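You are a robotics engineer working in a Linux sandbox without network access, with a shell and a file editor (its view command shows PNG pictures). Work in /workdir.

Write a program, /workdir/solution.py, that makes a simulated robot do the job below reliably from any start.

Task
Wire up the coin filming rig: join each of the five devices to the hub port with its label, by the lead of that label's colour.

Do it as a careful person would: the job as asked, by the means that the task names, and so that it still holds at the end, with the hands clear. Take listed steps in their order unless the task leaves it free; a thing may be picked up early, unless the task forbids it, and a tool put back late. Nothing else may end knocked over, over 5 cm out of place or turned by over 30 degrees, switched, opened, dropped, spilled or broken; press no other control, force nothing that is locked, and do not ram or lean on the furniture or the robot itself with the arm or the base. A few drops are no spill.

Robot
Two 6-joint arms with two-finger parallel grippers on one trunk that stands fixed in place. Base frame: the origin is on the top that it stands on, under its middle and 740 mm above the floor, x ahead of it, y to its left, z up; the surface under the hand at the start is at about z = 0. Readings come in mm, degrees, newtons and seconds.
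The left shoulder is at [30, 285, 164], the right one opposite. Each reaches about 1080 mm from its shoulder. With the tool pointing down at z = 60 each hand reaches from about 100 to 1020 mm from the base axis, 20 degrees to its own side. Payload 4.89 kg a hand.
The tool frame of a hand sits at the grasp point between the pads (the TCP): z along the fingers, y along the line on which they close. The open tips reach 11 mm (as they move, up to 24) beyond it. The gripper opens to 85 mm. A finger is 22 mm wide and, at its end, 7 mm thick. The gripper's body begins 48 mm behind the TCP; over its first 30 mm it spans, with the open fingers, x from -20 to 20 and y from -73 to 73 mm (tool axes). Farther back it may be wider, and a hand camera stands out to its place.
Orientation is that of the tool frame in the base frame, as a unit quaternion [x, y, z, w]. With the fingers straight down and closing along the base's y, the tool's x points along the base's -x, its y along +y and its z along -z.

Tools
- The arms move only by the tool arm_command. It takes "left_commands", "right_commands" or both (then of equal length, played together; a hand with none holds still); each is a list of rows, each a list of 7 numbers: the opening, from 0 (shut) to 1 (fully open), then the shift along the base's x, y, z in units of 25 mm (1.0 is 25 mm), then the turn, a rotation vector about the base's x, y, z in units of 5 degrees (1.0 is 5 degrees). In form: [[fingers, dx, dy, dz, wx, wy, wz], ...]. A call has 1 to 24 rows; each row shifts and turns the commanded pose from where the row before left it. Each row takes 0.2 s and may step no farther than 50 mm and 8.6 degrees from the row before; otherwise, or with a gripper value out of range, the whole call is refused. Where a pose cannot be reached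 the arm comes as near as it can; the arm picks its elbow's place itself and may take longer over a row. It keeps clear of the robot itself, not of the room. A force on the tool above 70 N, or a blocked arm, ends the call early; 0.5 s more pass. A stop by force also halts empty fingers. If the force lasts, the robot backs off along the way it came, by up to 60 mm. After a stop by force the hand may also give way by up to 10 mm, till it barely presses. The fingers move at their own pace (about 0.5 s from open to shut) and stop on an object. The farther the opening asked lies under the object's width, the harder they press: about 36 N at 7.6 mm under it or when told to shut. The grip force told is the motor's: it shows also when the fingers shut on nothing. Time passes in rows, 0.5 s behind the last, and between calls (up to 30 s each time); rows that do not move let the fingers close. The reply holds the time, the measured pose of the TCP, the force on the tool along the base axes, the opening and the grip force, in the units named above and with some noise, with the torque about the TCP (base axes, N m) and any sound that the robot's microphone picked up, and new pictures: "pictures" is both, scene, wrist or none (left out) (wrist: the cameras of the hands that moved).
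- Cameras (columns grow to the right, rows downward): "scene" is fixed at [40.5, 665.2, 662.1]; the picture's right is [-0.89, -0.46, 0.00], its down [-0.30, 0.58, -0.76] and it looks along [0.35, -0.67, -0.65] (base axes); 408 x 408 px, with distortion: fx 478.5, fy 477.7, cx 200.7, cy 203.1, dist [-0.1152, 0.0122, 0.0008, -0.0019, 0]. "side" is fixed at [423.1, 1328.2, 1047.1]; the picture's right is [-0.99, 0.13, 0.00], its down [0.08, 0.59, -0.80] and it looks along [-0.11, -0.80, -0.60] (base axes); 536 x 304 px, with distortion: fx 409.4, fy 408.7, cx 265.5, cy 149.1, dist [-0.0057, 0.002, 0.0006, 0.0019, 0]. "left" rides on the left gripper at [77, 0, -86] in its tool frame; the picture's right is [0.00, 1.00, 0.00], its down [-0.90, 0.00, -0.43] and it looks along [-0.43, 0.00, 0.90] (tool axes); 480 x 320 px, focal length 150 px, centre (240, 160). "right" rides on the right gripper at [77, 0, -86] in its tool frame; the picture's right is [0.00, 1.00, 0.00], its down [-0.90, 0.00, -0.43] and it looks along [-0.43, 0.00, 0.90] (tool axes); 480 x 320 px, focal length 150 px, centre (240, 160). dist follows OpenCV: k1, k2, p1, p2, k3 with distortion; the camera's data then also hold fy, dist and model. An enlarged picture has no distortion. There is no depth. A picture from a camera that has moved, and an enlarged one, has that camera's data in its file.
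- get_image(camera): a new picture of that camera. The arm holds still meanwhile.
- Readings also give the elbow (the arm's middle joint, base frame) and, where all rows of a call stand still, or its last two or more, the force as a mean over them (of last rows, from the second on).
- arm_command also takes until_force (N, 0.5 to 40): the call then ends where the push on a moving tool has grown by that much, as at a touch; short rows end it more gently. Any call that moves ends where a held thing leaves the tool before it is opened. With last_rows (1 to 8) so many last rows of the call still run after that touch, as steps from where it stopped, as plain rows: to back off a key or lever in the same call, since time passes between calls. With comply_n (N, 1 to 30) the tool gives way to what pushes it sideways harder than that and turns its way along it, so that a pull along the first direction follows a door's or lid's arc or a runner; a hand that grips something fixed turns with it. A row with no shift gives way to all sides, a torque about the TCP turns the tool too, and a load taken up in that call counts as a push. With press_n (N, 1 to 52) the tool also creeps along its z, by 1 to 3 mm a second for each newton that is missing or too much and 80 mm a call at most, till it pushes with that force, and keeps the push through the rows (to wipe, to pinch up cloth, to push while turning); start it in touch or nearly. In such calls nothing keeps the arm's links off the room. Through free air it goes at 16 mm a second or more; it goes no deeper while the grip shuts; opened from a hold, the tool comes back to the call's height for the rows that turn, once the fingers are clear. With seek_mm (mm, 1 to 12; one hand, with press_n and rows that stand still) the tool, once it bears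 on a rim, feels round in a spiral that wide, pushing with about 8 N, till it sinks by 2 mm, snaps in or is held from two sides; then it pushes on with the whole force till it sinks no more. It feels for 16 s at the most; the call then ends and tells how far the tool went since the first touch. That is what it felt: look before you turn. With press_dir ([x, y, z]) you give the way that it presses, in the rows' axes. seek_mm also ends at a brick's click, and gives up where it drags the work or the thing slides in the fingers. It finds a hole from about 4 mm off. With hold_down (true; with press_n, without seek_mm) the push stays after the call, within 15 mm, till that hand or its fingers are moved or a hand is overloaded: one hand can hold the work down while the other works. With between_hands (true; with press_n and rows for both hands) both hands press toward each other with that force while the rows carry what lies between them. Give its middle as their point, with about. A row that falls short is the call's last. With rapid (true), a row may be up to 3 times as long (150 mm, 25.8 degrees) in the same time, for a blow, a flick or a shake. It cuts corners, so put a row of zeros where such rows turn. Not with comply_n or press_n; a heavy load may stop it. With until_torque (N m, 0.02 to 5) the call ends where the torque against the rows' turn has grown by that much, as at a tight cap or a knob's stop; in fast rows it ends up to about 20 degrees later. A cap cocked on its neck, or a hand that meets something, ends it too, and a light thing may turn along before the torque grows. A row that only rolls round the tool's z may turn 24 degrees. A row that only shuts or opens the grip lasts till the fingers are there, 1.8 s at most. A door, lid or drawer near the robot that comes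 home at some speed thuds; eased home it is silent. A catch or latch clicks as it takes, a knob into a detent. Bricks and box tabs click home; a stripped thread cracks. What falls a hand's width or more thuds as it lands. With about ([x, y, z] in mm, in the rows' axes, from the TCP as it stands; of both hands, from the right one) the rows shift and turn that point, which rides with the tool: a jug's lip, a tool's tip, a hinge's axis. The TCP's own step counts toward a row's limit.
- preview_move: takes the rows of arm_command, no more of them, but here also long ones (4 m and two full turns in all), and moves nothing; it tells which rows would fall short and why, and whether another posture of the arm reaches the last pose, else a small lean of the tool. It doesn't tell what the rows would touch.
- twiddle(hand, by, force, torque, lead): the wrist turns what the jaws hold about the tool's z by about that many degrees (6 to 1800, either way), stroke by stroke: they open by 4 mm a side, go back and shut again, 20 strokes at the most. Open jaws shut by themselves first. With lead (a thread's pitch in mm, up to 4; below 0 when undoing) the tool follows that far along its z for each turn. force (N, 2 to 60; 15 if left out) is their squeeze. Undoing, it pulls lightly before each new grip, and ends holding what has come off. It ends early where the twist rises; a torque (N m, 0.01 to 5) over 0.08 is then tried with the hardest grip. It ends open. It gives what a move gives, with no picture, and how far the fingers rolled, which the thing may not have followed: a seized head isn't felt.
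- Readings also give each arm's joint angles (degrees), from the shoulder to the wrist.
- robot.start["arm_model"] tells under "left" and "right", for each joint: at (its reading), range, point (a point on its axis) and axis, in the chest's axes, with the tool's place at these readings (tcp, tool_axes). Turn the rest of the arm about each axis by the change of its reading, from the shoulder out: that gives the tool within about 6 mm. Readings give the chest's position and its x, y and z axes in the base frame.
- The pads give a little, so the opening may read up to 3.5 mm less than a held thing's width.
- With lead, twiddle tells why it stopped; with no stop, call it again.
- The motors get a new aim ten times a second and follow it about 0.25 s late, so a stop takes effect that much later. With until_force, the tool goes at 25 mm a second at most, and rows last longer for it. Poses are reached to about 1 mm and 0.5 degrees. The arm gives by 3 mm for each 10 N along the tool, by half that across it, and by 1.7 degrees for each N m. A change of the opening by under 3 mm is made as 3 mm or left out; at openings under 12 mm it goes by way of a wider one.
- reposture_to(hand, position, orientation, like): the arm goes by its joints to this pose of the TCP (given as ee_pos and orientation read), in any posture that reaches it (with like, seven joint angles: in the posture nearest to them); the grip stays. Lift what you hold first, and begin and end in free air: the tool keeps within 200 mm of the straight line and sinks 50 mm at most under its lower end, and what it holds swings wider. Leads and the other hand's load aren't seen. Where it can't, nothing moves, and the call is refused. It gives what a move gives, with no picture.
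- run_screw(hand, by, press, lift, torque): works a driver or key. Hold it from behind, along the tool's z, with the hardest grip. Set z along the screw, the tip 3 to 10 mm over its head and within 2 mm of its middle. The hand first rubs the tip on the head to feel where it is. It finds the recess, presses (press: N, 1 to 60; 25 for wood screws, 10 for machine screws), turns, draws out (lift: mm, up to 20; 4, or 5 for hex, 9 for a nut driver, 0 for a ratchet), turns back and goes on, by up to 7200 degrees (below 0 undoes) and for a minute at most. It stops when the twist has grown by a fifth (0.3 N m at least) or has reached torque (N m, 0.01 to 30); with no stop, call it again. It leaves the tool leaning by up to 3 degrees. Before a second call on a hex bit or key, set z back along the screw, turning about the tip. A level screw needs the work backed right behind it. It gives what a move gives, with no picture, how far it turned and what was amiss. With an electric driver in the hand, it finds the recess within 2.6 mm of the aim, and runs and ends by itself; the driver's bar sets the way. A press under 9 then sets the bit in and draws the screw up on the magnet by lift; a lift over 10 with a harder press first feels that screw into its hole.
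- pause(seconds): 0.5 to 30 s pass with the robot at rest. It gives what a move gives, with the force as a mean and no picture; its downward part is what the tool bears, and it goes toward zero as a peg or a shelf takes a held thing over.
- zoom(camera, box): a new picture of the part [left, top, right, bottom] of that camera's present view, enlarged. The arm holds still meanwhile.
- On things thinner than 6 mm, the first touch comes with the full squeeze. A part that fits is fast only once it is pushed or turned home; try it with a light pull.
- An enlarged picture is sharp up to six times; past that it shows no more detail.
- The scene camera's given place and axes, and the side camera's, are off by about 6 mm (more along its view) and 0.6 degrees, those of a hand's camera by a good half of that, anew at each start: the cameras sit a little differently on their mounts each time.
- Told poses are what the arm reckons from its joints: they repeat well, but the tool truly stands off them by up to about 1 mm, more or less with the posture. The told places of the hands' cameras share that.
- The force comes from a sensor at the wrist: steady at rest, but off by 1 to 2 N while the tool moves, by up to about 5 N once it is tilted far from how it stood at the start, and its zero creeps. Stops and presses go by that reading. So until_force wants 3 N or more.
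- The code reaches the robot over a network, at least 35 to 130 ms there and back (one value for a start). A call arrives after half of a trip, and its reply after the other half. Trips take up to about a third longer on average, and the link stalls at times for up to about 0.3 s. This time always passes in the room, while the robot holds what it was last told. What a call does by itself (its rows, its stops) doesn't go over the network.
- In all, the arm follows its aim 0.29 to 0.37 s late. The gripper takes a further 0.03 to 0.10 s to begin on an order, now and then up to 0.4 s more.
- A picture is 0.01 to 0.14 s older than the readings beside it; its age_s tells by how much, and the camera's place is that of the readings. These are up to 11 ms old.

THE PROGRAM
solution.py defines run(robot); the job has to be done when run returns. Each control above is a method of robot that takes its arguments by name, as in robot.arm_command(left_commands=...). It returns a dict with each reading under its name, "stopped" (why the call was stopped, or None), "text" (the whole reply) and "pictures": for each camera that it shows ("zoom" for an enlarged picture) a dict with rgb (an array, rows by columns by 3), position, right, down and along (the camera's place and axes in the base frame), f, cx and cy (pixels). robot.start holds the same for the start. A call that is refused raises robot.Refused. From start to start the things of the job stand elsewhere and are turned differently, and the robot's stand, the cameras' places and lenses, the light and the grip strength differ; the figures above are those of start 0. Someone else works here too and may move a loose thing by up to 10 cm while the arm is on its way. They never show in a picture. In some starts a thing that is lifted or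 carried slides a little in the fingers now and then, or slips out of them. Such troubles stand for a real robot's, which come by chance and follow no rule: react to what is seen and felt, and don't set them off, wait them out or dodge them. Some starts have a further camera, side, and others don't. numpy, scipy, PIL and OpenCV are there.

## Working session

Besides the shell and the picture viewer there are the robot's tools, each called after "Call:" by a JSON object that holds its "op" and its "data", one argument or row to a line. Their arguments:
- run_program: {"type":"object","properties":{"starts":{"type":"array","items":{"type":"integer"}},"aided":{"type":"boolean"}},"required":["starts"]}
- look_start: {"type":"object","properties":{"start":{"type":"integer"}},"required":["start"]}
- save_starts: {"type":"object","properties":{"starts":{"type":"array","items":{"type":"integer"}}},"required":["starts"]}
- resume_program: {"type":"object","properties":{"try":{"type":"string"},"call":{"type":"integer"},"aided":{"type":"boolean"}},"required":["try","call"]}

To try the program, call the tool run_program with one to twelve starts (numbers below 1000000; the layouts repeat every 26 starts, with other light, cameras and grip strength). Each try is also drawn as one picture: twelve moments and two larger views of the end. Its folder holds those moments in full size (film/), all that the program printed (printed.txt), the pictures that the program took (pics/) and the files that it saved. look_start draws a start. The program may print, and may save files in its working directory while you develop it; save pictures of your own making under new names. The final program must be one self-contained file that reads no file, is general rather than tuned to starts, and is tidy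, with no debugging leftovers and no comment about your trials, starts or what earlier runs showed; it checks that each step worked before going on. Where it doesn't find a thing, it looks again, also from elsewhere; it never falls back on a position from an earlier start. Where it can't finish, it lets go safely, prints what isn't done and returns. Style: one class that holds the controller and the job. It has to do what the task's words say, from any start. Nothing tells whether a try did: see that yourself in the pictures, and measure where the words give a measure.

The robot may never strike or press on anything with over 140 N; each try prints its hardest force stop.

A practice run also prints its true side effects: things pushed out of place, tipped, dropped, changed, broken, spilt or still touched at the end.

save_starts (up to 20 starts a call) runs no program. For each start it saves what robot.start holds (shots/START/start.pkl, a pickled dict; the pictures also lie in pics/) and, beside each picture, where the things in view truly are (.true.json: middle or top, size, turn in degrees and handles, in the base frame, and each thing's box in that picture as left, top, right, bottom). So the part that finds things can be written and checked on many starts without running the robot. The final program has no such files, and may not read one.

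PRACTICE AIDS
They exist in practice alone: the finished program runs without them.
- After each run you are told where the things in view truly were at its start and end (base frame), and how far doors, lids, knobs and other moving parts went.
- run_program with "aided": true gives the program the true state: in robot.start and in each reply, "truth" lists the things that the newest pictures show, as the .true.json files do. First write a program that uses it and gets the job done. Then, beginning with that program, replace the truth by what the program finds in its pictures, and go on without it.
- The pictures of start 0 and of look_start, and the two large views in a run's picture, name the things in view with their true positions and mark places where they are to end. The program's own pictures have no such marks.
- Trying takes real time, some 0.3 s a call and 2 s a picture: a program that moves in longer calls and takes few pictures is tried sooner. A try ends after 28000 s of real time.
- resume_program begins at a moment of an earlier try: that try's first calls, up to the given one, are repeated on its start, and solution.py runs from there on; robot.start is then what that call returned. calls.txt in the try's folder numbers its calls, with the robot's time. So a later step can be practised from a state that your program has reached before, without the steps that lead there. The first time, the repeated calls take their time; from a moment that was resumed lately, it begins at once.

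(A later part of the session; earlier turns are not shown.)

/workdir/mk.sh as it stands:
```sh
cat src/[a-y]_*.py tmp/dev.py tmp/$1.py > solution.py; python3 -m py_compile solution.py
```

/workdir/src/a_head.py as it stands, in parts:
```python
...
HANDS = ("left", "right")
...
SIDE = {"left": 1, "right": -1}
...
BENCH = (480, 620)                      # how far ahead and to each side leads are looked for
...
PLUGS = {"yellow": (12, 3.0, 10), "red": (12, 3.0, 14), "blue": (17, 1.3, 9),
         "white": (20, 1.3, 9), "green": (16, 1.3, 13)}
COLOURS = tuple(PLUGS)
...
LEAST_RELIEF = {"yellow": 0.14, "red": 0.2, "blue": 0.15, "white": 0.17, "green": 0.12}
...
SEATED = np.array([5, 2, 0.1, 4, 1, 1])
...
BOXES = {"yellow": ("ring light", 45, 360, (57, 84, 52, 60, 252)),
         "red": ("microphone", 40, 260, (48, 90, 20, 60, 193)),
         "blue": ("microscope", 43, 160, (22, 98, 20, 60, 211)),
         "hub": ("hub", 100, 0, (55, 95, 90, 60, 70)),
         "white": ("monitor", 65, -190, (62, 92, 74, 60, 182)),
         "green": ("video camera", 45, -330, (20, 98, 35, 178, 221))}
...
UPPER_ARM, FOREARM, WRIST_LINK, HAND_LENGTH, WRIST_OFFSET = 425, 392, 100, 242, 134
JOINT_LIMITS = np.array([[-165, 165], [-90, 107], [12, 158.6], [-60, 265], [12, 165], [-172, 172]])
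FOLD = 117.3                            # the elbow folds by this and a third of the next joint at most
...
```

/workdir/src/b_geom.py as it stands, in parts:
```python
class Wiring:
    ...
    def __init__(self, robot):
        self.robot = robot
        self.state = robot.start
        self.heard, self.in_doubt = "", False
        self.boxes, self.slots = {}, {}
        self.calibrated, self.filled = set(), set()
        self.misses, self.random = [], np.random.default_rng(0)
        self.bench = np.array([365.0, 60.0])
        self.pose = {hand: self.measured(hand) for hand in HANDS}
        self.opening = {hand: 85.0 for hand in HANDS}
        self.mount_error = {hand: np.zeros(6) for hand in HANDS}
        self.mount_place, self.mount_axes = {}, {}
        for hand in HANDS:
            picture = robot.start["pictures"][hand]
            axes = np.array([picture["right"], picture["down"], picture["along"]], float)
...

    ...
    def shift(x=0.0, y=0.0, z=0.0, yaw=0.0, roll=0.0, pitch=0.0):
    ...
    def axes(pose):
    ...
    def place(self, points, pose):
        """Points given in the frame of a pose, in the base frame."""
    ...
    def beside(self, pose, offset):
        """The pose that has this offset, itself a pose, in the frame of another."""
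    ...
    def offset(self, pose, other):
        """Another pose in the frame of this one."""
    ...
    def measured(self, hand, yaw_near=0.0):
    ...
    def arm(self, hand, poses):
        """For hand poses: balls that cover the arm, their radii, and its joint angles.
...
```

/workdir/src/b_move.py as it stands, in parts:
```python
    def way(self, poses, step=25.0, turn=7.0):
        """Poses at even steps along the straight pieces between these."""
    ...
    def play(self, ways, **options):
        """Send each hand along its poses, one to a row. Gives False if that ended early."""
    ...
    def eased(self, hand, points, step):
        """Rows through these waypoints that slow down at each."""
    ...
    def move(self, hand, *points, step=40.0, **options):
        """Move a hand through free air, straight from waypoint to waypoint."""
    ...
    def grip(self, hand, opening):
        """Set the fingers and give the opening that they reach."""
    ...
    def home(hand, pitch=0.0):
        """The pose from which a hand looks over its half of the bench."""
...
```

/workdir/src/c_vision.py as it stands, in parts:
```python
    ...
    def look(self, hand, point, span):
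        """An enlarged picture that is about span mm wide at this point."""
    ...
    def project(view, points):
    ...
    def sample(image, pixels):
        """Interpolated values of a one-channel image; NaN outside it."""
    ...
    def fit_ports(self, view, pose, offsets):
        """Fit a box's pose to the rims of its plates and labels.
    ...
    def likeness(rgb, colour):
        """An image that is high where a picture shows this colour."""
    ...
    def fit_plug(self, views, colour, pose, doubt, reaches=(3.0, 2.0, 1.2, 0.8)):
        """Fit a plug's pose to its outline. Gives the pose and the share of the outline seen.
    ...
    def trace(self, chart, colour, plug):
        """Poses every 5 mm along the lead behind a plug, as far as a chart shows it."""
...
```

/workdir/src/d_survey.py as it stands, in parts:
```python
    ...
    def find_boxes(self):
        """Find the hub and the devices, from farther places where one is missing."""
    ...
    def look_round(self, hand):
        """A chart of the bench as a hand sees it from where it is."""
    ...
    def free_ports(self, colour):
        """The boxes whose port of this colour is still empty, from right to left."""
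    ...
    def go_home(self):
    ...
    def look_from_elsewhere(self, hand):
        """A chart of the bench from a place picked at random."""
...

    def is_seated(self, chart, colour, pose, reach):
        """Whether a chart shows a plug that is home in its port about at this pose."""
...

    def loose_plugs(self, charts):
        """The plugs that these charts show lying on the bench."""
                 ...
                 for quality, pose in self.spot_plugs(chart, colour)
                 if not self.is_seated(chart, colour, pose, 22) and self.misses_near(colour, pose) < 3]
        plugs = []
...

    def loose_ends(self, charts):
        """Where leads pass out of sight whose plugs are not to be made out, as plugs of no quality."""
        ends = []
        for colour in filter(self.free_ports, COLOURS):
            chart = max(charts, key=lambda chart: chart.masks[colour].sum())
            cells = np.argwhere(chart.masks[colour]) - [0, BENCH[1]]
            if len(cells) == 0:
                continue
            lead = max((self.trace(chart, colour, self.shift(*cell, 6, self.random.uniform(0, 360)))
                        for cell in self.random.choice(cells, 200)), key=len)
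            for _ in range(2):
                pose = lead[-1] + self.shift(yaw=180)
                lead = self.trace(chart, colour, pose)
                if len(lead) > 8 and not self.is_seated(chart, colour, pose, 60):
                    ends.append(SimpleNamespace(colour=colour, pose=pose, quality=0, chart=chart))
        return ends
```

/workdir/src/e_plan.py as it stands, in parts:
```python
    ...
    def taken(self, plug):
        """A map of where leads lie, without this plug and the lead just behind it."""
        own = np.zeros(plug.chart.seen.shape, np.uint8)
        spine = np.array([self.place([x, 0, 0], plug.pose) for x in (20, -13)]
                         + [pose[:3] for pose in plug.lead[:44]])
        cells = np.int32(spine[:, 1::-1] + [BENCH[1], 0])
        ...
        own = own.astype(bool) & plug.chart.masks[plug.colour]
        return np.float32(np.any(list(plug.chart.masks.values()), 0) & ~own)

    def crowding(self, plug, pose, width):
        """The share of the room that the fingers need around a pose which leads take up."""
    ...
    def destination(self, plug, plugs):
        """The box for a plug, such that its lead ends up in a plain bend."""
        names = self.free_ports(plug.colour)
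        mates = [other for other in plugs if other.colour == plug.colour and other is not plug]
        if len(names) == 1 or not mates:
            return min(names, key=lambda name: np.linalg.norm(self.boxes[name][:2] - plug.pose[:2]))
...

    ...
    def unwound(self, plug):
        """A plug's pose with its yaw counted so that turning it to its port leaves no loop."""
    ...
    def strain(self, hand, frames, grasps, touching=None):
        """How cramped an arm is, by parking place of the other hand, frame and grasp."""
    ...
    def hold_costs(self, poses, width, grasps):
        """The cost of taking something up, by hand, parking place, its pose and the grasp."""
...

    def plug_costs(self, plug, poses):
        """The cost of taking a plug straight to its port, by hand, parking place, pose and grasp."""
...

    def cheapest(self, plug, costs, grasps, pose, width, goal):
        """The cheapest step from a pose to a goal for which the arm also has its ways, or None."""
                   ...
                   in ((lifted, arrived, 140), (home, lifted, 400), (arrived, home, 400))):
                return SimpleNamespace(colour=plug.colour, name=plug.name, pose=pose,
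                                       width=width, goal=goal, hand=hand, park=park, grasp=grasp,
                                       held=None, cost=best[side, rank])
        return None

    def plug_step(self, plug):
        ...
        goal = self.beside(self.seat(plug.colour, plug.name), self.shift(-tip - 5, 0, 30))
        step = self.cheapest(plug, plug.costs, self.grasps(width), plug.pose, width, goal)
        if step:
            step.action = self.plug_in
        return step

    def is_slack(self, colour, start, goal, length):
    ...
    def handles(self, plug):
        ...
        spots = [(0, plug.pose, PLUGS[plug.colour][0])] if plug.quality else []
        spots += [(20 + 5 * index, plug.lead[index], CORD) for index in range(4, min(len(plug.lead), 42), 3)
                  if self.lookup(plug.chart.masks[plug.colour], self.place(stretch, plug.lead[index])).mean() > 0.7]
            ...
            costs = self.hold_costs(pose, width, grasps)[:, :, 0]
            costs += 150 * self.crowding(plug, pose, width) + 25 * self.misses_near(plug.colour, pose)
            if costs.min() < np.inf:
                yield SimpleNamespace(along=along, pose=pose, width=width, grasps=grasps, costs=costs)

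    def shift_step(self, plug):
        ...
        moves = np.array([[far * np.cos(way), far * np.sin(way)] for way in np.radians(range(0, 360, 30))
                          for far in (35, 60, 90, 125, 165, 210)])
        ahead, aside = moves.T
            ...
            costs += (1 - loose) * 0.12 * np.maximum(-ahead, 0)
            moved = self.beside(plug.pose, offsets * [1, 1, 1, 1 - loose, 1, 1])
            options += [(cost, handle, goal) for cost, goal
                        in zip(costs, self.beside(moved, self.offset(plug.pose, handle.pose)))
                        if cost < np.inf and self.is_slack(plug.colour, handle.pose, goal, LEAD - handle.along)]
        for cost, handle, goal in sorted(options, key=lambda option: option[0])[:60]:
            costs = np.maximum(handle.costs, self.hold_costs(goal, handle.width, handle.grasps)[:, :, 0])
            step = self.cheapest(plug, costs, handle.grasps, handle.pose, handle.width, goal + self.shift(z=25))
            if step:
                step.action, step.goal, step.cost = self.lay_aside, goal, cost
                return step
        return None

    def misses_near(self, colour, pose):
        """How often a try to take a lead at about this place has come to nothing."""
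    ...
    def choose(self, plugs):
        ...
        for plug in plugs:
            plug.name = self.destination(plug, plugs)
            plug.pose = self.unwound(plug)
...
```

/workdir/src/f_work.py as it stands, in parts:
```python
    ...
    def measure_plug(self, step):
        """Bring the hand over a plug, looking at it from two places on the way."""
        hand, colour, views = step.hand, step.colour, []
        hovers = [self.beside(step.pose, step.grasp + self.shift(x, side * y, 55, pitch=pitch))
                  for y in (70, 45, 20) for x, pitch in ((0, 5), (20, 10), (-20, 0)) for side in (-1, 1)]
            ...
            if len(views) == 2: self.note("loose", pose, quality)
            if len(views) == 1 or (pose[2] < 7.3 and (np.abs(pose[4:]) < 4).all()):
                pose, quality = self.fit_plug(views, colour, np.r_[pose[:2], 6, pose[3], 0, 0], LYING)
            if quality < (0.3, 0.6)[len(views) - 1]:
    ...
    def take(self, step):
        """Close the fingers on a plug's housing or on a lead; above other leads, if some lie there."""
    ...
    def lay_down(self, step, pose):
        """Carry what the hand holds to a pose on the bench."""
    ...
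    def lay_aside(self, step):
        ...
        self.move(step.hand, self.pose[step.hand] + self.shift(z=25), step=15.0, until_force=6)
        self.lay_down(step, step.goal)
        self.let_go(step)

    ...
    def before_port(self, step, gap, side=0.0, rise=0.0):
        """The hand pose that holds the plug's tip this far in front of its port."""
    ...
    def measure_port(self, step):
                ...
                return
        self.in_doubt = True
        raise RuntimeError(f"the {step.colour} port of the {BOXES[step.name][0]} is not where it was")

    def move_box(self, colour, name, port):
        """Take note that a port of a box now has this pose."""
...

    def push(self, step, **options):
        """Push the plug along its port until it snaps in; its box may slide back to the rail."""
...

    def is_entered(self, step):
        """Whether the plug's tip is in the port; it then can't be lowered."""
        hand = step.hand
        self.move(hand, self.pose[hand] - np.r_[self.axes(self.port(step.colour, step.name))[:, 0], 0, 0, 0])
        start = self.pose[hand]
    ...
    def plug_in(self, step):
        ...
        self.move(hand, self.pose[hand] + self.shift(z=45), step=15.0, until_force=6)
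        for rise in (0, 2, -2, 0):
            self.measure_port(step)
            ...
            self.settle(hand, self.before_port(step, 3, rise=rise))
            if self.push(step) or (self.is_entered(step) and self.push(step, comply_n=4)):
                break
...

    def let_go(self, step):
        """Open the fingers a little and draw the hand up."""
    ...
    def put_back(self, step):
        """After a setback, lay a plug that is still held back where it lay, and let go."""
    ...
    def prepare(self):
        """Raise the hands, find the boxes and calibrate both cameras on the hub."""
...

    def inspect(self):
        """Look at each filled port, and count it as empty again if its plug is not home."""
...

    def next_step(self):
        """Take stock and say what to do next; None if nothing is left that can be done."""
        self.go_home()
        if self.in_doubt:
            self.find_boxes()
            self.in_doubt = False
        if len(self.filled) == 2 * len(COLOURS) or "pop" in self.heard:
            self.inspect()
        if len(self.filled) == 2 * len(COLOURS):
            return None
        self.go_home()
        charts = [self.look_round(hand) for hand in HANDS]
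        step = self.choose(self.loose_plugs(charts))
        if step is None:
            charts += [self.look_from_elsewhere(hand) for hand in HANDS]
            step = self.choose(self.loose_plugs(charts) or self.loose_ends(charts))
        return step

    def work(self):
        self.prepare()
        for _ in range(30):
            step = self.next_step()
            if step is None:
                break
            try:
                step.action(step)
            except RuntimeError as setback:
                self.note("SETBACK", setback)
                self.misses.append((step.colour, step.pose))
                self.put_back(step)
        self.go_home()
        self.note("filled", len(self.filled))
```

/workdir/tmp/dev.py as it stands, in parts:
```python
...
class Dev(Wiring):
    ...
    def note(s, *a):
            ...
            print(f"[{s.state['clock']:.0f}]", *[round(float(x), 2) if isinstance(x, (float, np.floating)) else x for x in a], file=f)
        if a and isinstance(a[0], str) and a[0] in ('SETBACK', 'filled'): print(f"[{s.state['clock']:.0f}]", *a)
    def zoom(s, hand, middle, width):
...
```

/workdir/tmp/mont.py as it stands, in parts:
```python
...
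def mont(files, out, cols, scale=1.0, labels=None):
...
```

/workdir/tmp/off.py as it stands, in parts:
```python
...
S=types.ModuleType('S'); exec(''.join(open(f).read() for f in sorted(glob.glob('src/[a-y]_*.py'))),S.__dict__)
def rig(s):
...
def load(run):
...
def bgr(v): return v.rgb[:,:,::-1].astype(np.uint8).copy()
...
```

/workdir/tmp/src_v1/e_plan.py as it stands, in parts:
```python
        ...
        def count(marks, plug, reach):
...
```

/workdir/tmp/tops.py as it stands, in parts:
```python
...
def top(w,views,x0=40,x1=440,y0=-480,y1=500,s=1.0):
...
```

View /workdir/tmp/m1.png

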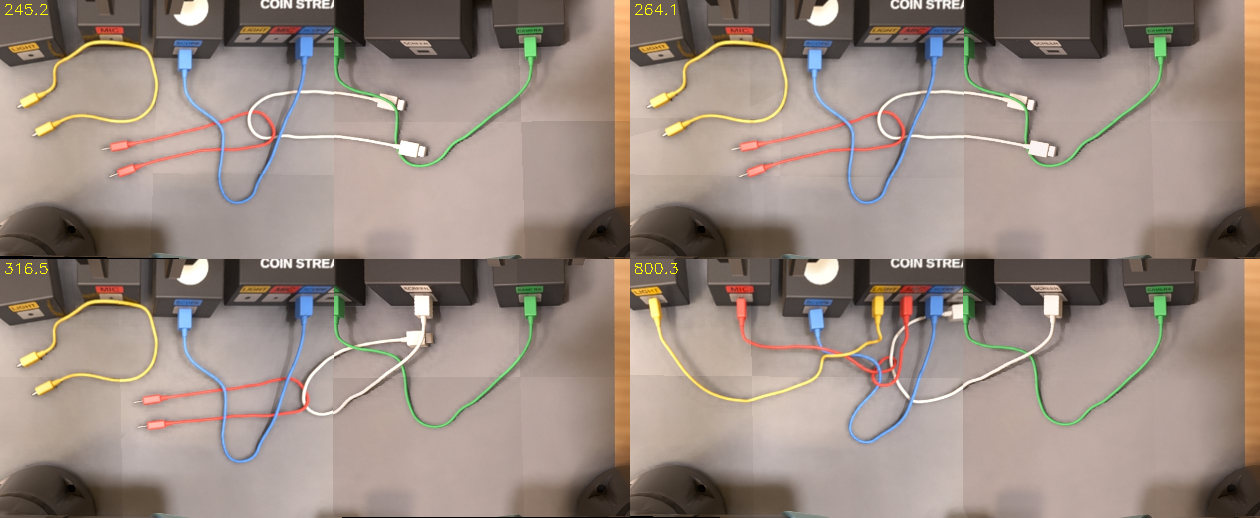

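```bash
cd /workdir && cat > tmp/t3.py <<'EOF'
import sys; sys.path.insert(0,'tmp')
from tops import *
ims=[];lab=[]
for s in (1,2,3,4,5,7,11,17):
    w,V=load(f'runs/025_start{s}/dev.pkl'); L=[v for v in V if v.tag=='look_round']
    ims.append(top(w,L[:8],y0=-560,y1=520,s=.5));lab.append(s)
mont(ims,'tmp/m1.png',2,1,lab)
EOF
python3 tmp/t3.py
```

```text
(no output)
```

View /workdir/tmp/m1.png

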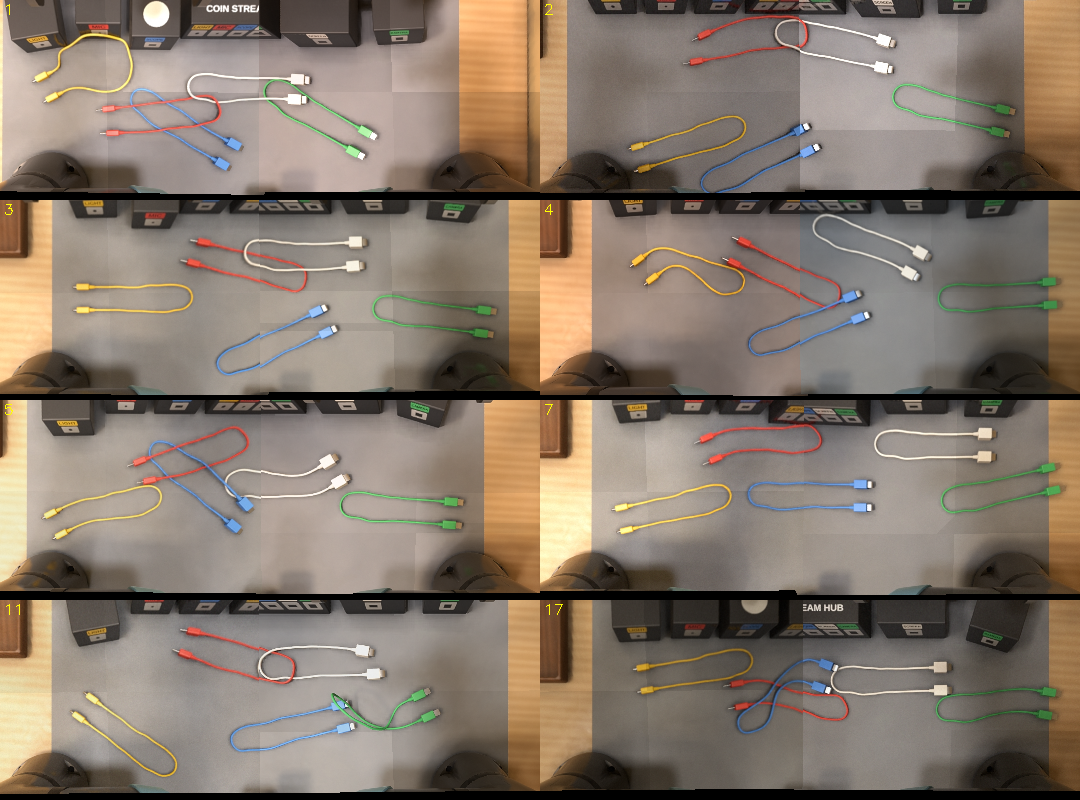

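```bash
cd /workdir && cat > tmp/t3.py <<'EOF'
import sys; sys.path.insert(0,'tmp')
from off import *
rows=[];ims=[]
for s in (3,4,5,11,17):
    w,V=load(f'runs/025_start{s}/dev.pkl'); L=[v for v in V if v.tag=='inspect'][-10:]
    for (c,n),v in zip(sorted(w.filled),L):
        port=w.port(c,n); pose,seen,_=w.fit_ports(v,port,[0]); seat=w.beside(pose,w.shift(-13))
        plug,q=w.fit_plug([v],c,seat,S.SEATED); off=w.offset(seat,plug)
        pts=np.mgrid[-9:10:2,-3:4:2,6:7].reshape(3,-1).T
        like=w.likeness(v.rgb,c)
        top=w.sample(like,w.project(v,w.place(pts,plug)))
        back=np.median(like)
        rows.append((c,s,n=='hub',seen,*off[[0,1,3]],q,np.mean(top-back>S.LEAST_RELIEF[c]),np.median(top-back)))
        if s==3 and n!='hub' or s==17 and n=='hub': ims.append(bgr(v))
for c in S.COLOURS:
    R=np.array([r[3:] for r in rows if r[0]==c and not(c=='white' and r[1]==3 and not r[2])])
    print(c,R.min(0),R.max(0))
print([r for r in rows if r[0]=='white' and r[1]==3 and not r[2]])
mont(ims,'tmp/m1.png',5,.5)
EOF
python3 tmp/t3.py
```

```text
yellow [ 0.73 -1.11 -1.22 -1.57  0.49  1.    0.3 ] [0.92 0.88 0.69 2.53 0.93 1.   0.53]
red [ 0.33 -3.6  -0.82 -2.02  0.53  1.    0.41] [0.92 0.89 0.96 4.04 0.88 1.   0.58]
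blue [ 0.27 -3.1  -1.83 -1.57  0.46  0.9   0.57] [0.88 3.24 4.1  4.29 1.   1.   0.65]
white [ 0.45 -1.53 -1.17 -1.94  0.75  1.    0.59] [0.88 0.09 0.73 2.11 1.   1.   0.71]
green [ 0.81 -0.41 -0.18 -1.49  0.9   1.    0.4 ] [0.89 0.58 0.8  1.26 1.   1.   0.48]
[('white', 3, False, np.float64(0.984375), np.float64(4.134201745854887), np.float64(3.3949056251073126), np.float64(0.5070889504220257), np.float64(0.30303030303030304), np.float64(0.0), np.float32(-0.31604707))]
```

View /workdir/tmp/m1.png

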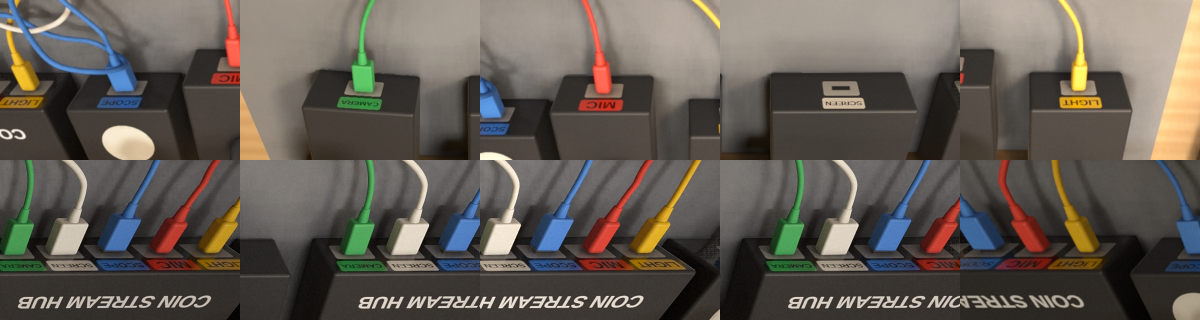

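```bash
cd /workdir && cp -r src tmp/src_v2 && python3 - <<'EOF'
import sys; sys.path.insert(0,'tmp')
from off import *
w=rig(0)
for p in ([222.6,301.6,20.4,95.5,0,-15],[222.4,306.7,20,99.9,0,-15],[222.4,306.7,30,99.9,0,-15]): print(w.arm('left',np.array(p))[2])
EOF
python3 - <<'EOF'
import re
def sub(f,a,b,n=1):
    s=open(f).read(); assert s.count(a)>=1,(f,a); open(f,'w').write(s.replace(a,b) if n==0 else s.replace(a,b,n))
def between(f,a,b,new):
    s=open(f).read(); i=s.index(a); j=s.index(b,i) if b else len(s); open(f,'w').write(s[:i]+new+s[j:])
A,D,E,F,C='src/a_head.py','src/d_survey.py','src/e_plan.py','src/f_work.py','src/c_vision.py'
sub(A,'[12, 158.6]','[12, 156.5]')
sub(A,'''        self.calibrated, self.filled = set(), set()
''','''        self.calibrated, self.filled, self.ajar, self.pressed = set(), set(), set(), []
''')
# ---- survey
between(D,'    def is_seated(','    def loose_plugs(','''    def seats_seen(self, chart, colour):
        """Where on a chart the plugs of a colour show that are in their ports."""
        eye = chart.views[0].eye
        seats = [self.seat(*port) for port in self.filled if port[0] == colour]
        return [np.r_[eye + (seat[:3] - eye) * (eye[2] - 6) / (eye[2] - seat[2]), seat[3:]] for seat in seats]

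    @staticmethod
    def unlikeness(pose, other):
        """How far apart two poses are, with a half turn counting as 90 mm."""
        return np.linalg.norm(pose[:2] - other[:2]) + abs((pose[3] - other[3] + 180) % 360 - 180) / 2

''')
sub(D,'''                 if not self.is_seated(chart, colour, pose, 22) and self.misses_near(colour, pose) < 3]''',
'''                 if all(self.unlikeness(pose, seat) > 26 for seat in self.seats_seen(chart, colour))
                 and self.misses_near(colour, pose) < 3]''')
between(D,'    def loose_ends(',None,'''    def loose_ends(self, charts):
        """Where the leads that are still to be plugged in pass out of sight, as plugs of no quality."""
        ends = []
        for colour in filter(self.free_ports, COLOURS):
            chart = max(charts, key=lambda chart: chart.masks[colour].sum())
            cells = np.argwhere(chart.masks[colour]) - [0, BENCH[1]]
            if len(cells) == 0:
                continue
            lead = max((self.trace(chart, colour, self.shift(*cell, 6, self.random.uniform(0, 360)))
                        for cell in self.random.choice(cells, 200)), key=len)
            poses = []
            for _ in range(2):
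                poses.append(lead[-1] + self.shift(yaw=180))
                lead = self.trace(chart, colour, poses[-1])
            for seat in self.seats_seen(chart, colour):
                poses = [max(poses, key=lambda pose: self.unlikeness(pose, seat))]
            ends += [SimpleNamespace(colour=colour, pose=pose, quality=0, chart=chart) for pose in poses]
        return ends

    def inspect(self):
        """Look which ports hold a plug, and which of these plugs are not home."""
        self.find_boxes()
        top = np.mgrid[-11:4:2, -3:4:2, 6:7].reshape(3, -1).T
        for name, box in self.boxes.items():
            slots = self.slots if name == "hub" else {name: 0}
            view = self.look(HANDS[int(box[1] < 0)], box, 215)
            pose, quality, _ = self.fit_ports(view, box, slots.values())
            if quality > 0.6:
                self.boxes[name] = pose
            for colour in slots:
                port, seat, likeness = (colour, name), self.seat(colour, name), self.likeness(view.rgb, colour)
                relief = self.sample(likeness, self.project(view, self.place(top, seat))) - np.median(likeness)
                out = -self.offset(seat, self.fit_plug([view], colour, seat, SEATED)[0])[0]
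                self.note("inspect", *port, quality, np.mean(relief > LEAST_RELIEF[colour]), out)
                if np.mean(relief > LEAST_RELIEF[colour]) < (0.35 if port in self.filled else 0.8):
                    self.filled.discard(port)
                    self.ajar.discard(port)
                elif port not in self.filled or (out > 1.8 and port not in self.pressed):
                    self.filled.add(port)
                    self.ajar.add(port)
        self.heard, self.in_doubt = "", False

''')
# ---- plan
sub(E,'''        return np.float32(np.any(list(plug.chart.masks.values()), 0) & ~own)
''','''        taken = np.float32(np.any(list(plug.chart.masks.values()), 0) & ~own)
        for port in self.filled:
            stub = self.place([[0, 0, 0], [-55, 0, 0]], self.port(*port))
            cv2.polylines(taken, [np.int32(stub[:, 1::-1] + [BENCH[1], 0])], False, 2, 14)
        return taken
''')
sub(E,'"""A map of where leads lie, without this plug and the lead just behind it."""','''"""A map of where leads lie, without this plug and the lead just behind it.

        Plugs in their ports count double, since they stand higher.
        """''')
between(E,'    def plug_costs(','    def cheapest(','''    def port_costs(self, plug):
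        """The cost of holding a plug at its port, by hand, parking place, its one pose and the grasp."""
        width, _, tip = PLUGS[plug.colour]
        seat = self.seat(plug.colour, plug.name)
        frames = self.beside(seat, [self.shift(), self.shift(-tip - 5), self.shift(-tip - 5, 0, 30)])
        return np.array([self.strain(hand, frames, self.grasps(width), plug.name).max(1, keepdims=True)
                         - SIDE[hand] * seat[1] / 100 for hand in HANDS])

    def plug_costs(self, plug, poses):
        """The cost of taking a plug straight to its port, by hand, parking place, pose and grasp."""
        width = PLUGS[plug.colour][0]
        return self.port_costs(plug) + self.hold_costs(poses, width, self.grasps(width))

''')
sub(E,'''    def cheapest(self, plug, costs, grasps, pose, width, goal):''','''    def cheapest(self, action, plug, costs, grasps, pose, width, goal):''')
sub(E,'''                return SimpleNamespace(colour=plug.colour, name=plug.name, pose=pose,
                                       width=width, goal=goal, hand=hand, park=park, grasp=grasp,
                                       held=None, cost=best[side, rank])''','''                return SimpleNamespace(action=action, colour=plug.colour, name=plug.name, pose=pose, width=width,
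                                       goal=goal, hand=hand, park=park, grasp=grasp, held=None)''')
sub(E,'''        step = self.cheapest(plug, plug.costs, self.grasps(width), plug.pose, width, goal)
        if step:
            step.action = self.plug_in
        return step
''','''        return self.cheapest(self.plug_in, plug, plug.costs, self.grasps(width), plug.pose, width, goal)

    def press_step(self, colour, name):
        """A step that presses home a plug which stands out of its port, or None."""
        plug, width = SimpleNamespace(colour=colour, name=name), PLUGS[colour][0]
        pose, grasps = self.beside(self.seat(colour, name), self.shift(-3)), self.grasps(width)
        costs = self.port_costs(plug)[:, :, 0] + 0.3 * np.abs(grasps[:, 5] + 15)
        return self.cheapest(self.press_again, plug, costs, grasps, pose, width, pose + self.shift(z=45))
''')
sub(E,'range(4, min(len(plug.lead), 42), 3)','range(4, min(len(plug.lead), 70), 3)')
sub(E,'''            costs += 150 * self.crowding(plug, pose, width) + 25 * self.misses_near(plug.colour, pose)
''','''            costs += 150 * self.crowding(plug, pose, width) + 25 * self.misses_near(plug.colour, pose)
            costs += 0.2 * max(along - 220, 0)
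''')
sub(E,'for far in (35, 60, 90, 125, 165, 210)]','for far in (60, 90, 125, 165, 210)]')
sub(E,'''            moved = self.beside(plug.pose, offsets * [1, 1, 1, 1 - loose, 1, 1])
''','''            frame = plug.pose + self.shift(yaw=loose * (handle.pose[3] - plug.pose[3]))
            moved = self.beside(frame, offsets * [1, 1, 1, 1 - loose, 1, 1])
''')
sub(E,'self.beside(moved, self.offset(plug.pose, handle.pose))','self.beside(moved, self.offset(frame, handle.pose))')
sub(E,'''            step = self.cheapest(plug, costs, handle.grasps, handle.pose, handle.width, goal + self.shift(z=25))
            if step:
                step.action, step.goal, step.cost = self.lay_aside, goal, cost
                return step
''','''            step = self.cheapest(self.lay_aside, plug, costs, handle.grasps, handle.pose, handle.width,
                                 goal + self.shift(z=25))
            if step:
                return step
''')
sub(E,'for cost, handle, goal in sorted(options','for _, handle, goal in sorted(options')
between(E,'    def misses_near(',None,'''    def misses_near(self, colour, pose, reach=15):
        """How often a lead has been gone for at about this place without ending in a port."""
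        return sum(colour == other and np.linalg.norm(place[:2] - pose[:2]) < reach for other, place in self.misses)

    def would_cover(self, plug, plugs):
        """Whether a lead would come to lie over another plug once this one is in its port."""
        seat = self.seat(plug.colour, plug.name)
        line = self.way([seat, self.beside(seat, self.shift(-55)), plug.lead[:30][-1]], 10)
        return any(cdist(line[:, :2], [other.pose[:2]]).min() < 34
                   for other in plugs if other is not plug and other.quality)

    def choose(self, plugs):
        """The next step. A lead that is begun goes first, then the farthest, so that none gets buried."""
        tasks = []
        for plug in plugs:
            plug.name = self.destination(plug, plugs)
            plug.pose = self.unwound(plug)
            plug.lead = self.trace(plug.chart, plug.colour, plug.pose)
            plug.taken, plug.costs = self.taken(plug), self.plug_costs(plug, plug.pose)[:, :, 0]
            rank = (1500 * len(self.free_ports(plug.colour)) - 3 * np.mean(plug.lead[:40], 0)[0]
                    + 450 * self.would_cover(plug, plugs) + 300 * max(1.8 - plug.quality, 0)
                    + 100 * self.misses_near(plug.colour, plug.pose, np.inf))
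            hindrance = (2500 * self.crowding(plug, plug.pose, PLUGS[plug.colour][0])
                         + 300 * self.misses_near(plug.colour, plug.pose) + 12 * max(plug.costs.min() - 20, 0))
            tasks.append((rank + 400, self.shift_step, plug))
            if plug.quality and hindrance < np.inf:
                tasks.append((rank + hindrance, self.plug_step, plug))
        for _, plan, plug in sorted(tasks, key=lambda task: task[0]):
            step = plan(plug)
            self.note("plan", plan.__name__, plug.colour, plug.name, plug.pose[[0, 1, 3]].round(), plug.quality, self.crowding(plug, plug.pose, PLUGS[plug.colour][0]), step and (step.width, step.hand, step.grasp[3:], step.park[:2], step.pose[[0, 1, 3]].round(), step.goal[[0, 1, 3]].round()))
            if step:
                return step
        return None

''')
sub(E,'''            plug.name = self.destination(plug, plugs)''','''            plug.name = self.destination(plug, plugs)''')
sub(E,'''mates = [other for other in plugs if other.colour == plug.colour and other is not plug]''','''mates = [other for other in plugs if other.colour == plug.colour and other is not plug
                 and bool(other.quality) == bool(plug.quality)]''')
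# ---- work
sub(F,'''        hand, colour, views = step.hand, step.colour, []
''','''        hand, colour, level, views = step.hand, step.colour, step.pose[2], []
''')
sub(F,'''pose[2] < 7.3 and''','''pose[2] < level + 1.3 and''')
sub(F,'''np.r_[pose[:2], 6, pose[3], 0, 0]''','''np.r_[pose[:2], level, pose[3], 0, 0]''')
sub(F,'''        self.lay_down(step, step.goal)
''','''        self.misses.append((step.colour, step.pose))
        self.lay_down(step, step.goal - self.shift(z=25))
''')
sub(F,'''        self.in_doubt = True
        raise RuntimeError(f"the {step.colour} port of''','''        raise RuntimeError(f"the {step.colour} port of''')
between(F,'    def push(','    def is_entered(','''    def push(self, step, slowly=False, **options):
        """Push the plug along its port, and tell if it snapped in. Its box may slide back to the rail."""
        hand, port, before = step.hand, self.port(step.colour, step.name), len(self.heard)
        far = 17 if slowly else max(self.bench[0] - port[0], 0) + PLUGS[step.colour][2] + 25
        goal = self.pose[hand] + far * self.shift(*self.axes(port)[:, 0])
        for _ in range(4):
            rows = self.way([self.pose[hand], goal], 0.75 if slowly else 3.0)[1:]
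            self.play({hand: rows}, until_force=35 if slowly else 30, **options)
            if "limit" not in str(self.state["stopped"]):
                break
        self.note("pushed", self.offset(self.seat(step.colour, step.name), self.beside(self.measured(hand), step.held)), self.heard[before:], self.state[hand + "_wrist_force"])
        return "snap" in self.heard[before:].rpartition("pop")[2]

''')
sub(F,'self.pose[hand] - np.r_[self.axes(self.port(step.colour, step.name))[:, 0], 0, 0, 0]','self.pose[hand] - self.shift(*self.axes(self.port(step.colour, step.name))[:, 0])')
sub(F,'for rise in (0, 2, -2, 0):','for rise in (0, 1.5, -1.5):')
between(F,'            if self.push(step) or (self.is_entered','    def let_go(','''            snapped = self.push(step)
            if snapped or self.is_entered(step):
                return self.drive_home(step, snapped)
            self.move(hand, self.before_port(step, 5, rise=rise), self.before_port(step, 5, rise=30), step=10.0)
        raise RuntimeError(f"the {colour} plug does not go into the {BOXES[name][0]}")

    def drive_home(self, step, snapped):
        """Push a plug that has entered its port on slowly, unless it has snapped in; then let go."""
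        port = step.colour, step.name
        snapped = snapped or self.push(step, True) or self.push(step, True, comply_n=4)
        slid = self.offset(self.seat(*port), self.beside(self.measured(step.hand), step.held))
        self.move_box(*port, self.beside(self.port(*port), self.shift(max(slid[0] - 1, 0), slid[1])))
        self.filled.add(port)
        if not snapped:
            self.in_doubt = True
            if port not in self.pressed:
                self.ajar.add(port)
        self.let_go(step)

    def press_again(self, step):
        """Take a plug that stands out of its port, and push it home."""
        self.ajar.discard((step.colour, step.name))
        self.pressed.append((step.colour, step.name))
        self.take(step)
        self.drive_home(step, self.push(step))

''')
between(F,'    def inspect(',None,'''    def next_step(self):
        """Take stock and say what to do next; None if nothing is to be seen that can be done."""
        self.go_home()
        if self.in_doubt or "pop" in self.heard or not any(map(self.free_ports, COLOURS)):
            self.inspect()
            self.go_home()
        step = next(filter(None, (self.press_step(*port) for port in sorted(self.ajar))), None)
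        if step or not any(map(self.free_ports, COLOURS)):
            return step
        charts = [self.look_round(hand) for hand in HANDS]
        plugs = self.loose_plugs(charts)
        begun = {colour for colour in COLOURS if len(self.free_ports(colour)) == 1}
        if begun <= {plug.colour for plug in plugs}:
            step = self.choose(plugs)
        if step is None:
            charts += [self.look_from_elsewhere(hand) for hand in HANDS]
            step = self.choose(self.loose_plugs(charts) + self.loose_ends(charts))
        return step

    def undone(self):
        """The ports that have no plug home in them."""
        return [(colour, name) for colour in COLOURS for name in (colour, "hub")
                if (colour, name) not in self.filled - self.ajar]

    def back_off(self, step):
        """After a setback, put down what is held and get the hands up, by whatever means is left."""
        self.in_doubt = True
        if step:
            self.misses.append((step.colour, step.pose))
        for remedy in (lambda: step and self.put_back(step), self.go_home, self.rise):
            try:
                remedy()
                if remedy == self.go_home:
                    return
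            except (RuntimeError, self.robot.Refused) as setback:
                self.note("BACKOFF", setback)

    def rise(self):
        """Open the fingers and draw the hands straight up out of the leads."""
        for hand in HANDS:
            self.grip(hand, max(self.state[hand + "_opening"], 27))
            self.play({hand: self.eased(hand, [self.pose[hand] + self.shift(z=40)], 15.0)}, until_force=15)

    def work(self):
        """Do the job, and say what is left of it."""
        idle = 0
        for _ in range(50):
            step = None
            try:
                if len(self.calibrated) < 2 and idle == 0 and not self.filled:
                    self.prepare()
                step = self.next_step()
                if step:
                    step.action(step)
            except (RuntimeError, self.robot.Refused) as setback:
                self.note("SETBACK", setback)
                self.back_off(step)
            idle = 0 if step else idle + 1
            if idle >= (4 if self.undone() or self.in_doubt else 1):
                break
        self.back_off(None)
        self.note("filled", 10 - len(self.undone()))
        for colour, name in self.undone():
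            print(f"Not done: the {colour} lead is not plugged into the {BOXES[name][0]}.")

''')
s=open('tmp/dev.py').read()
s=s.replace("""print(f"[{s.state['clock']:.0f}]", *a)""","""print(f"{s.state['clock']:.0f}", str(a[1])[4:30] if a[0] == 'SETBACK' else a, end='; ')""")
open('tmp/dev.py','w').write(s)
EOF
sh mk.sh x4; python3 tmp/pl.py 025_start1 800 "[(c,n) for c in S.COLOURS for n in (c,'hub') if (c,n)!=('white','hub')]" 2>&1 | tail -8 | cut -c1-250
```

```text
[[ 15.72 -24.36 156.81 126.9  103.96 111.9 ]]
[[ 13.86 -24.74 156.82 125.92 103.7  114.5 ]]
[[ 13.86 -26.91 155.72 122.65 103.7  114.5 ]]
0.8755836486816406 [('white', array([354.,  10., -85.]), np.float64(1.89))]
plan shift_step white hub [354.  10. -85.] 1.8899272422532778 0.0 None
1.2102570533752441
white [354.  10. -85.] inf None 1.2
ends [('white', array([228.,  69., 452.]))] 0.5477104187011719Traceback (most recent call last):
  File "<stdin>", line 8, in <module>
  File "<stdin>", line 3, in sub
AssertionError: ('src/a_head.py', '        self.calibrated, self.filled = set(), set()\n')
```

```bash
cd /tmp/bash_jobs.$UID && d=$(ls -t | sed -n 2p) && ls -la $d; grep -l "def drive_home" */* 2>/dev/null | head
```

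```text
total 12
drwx------ 3 agent agent 4096 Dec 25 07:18 .
drwxrwxrwt 4 root  root  4096 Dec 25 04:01 ..
drwx------ 2 agent agent 4096 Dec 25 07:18 204cce67fab2
```

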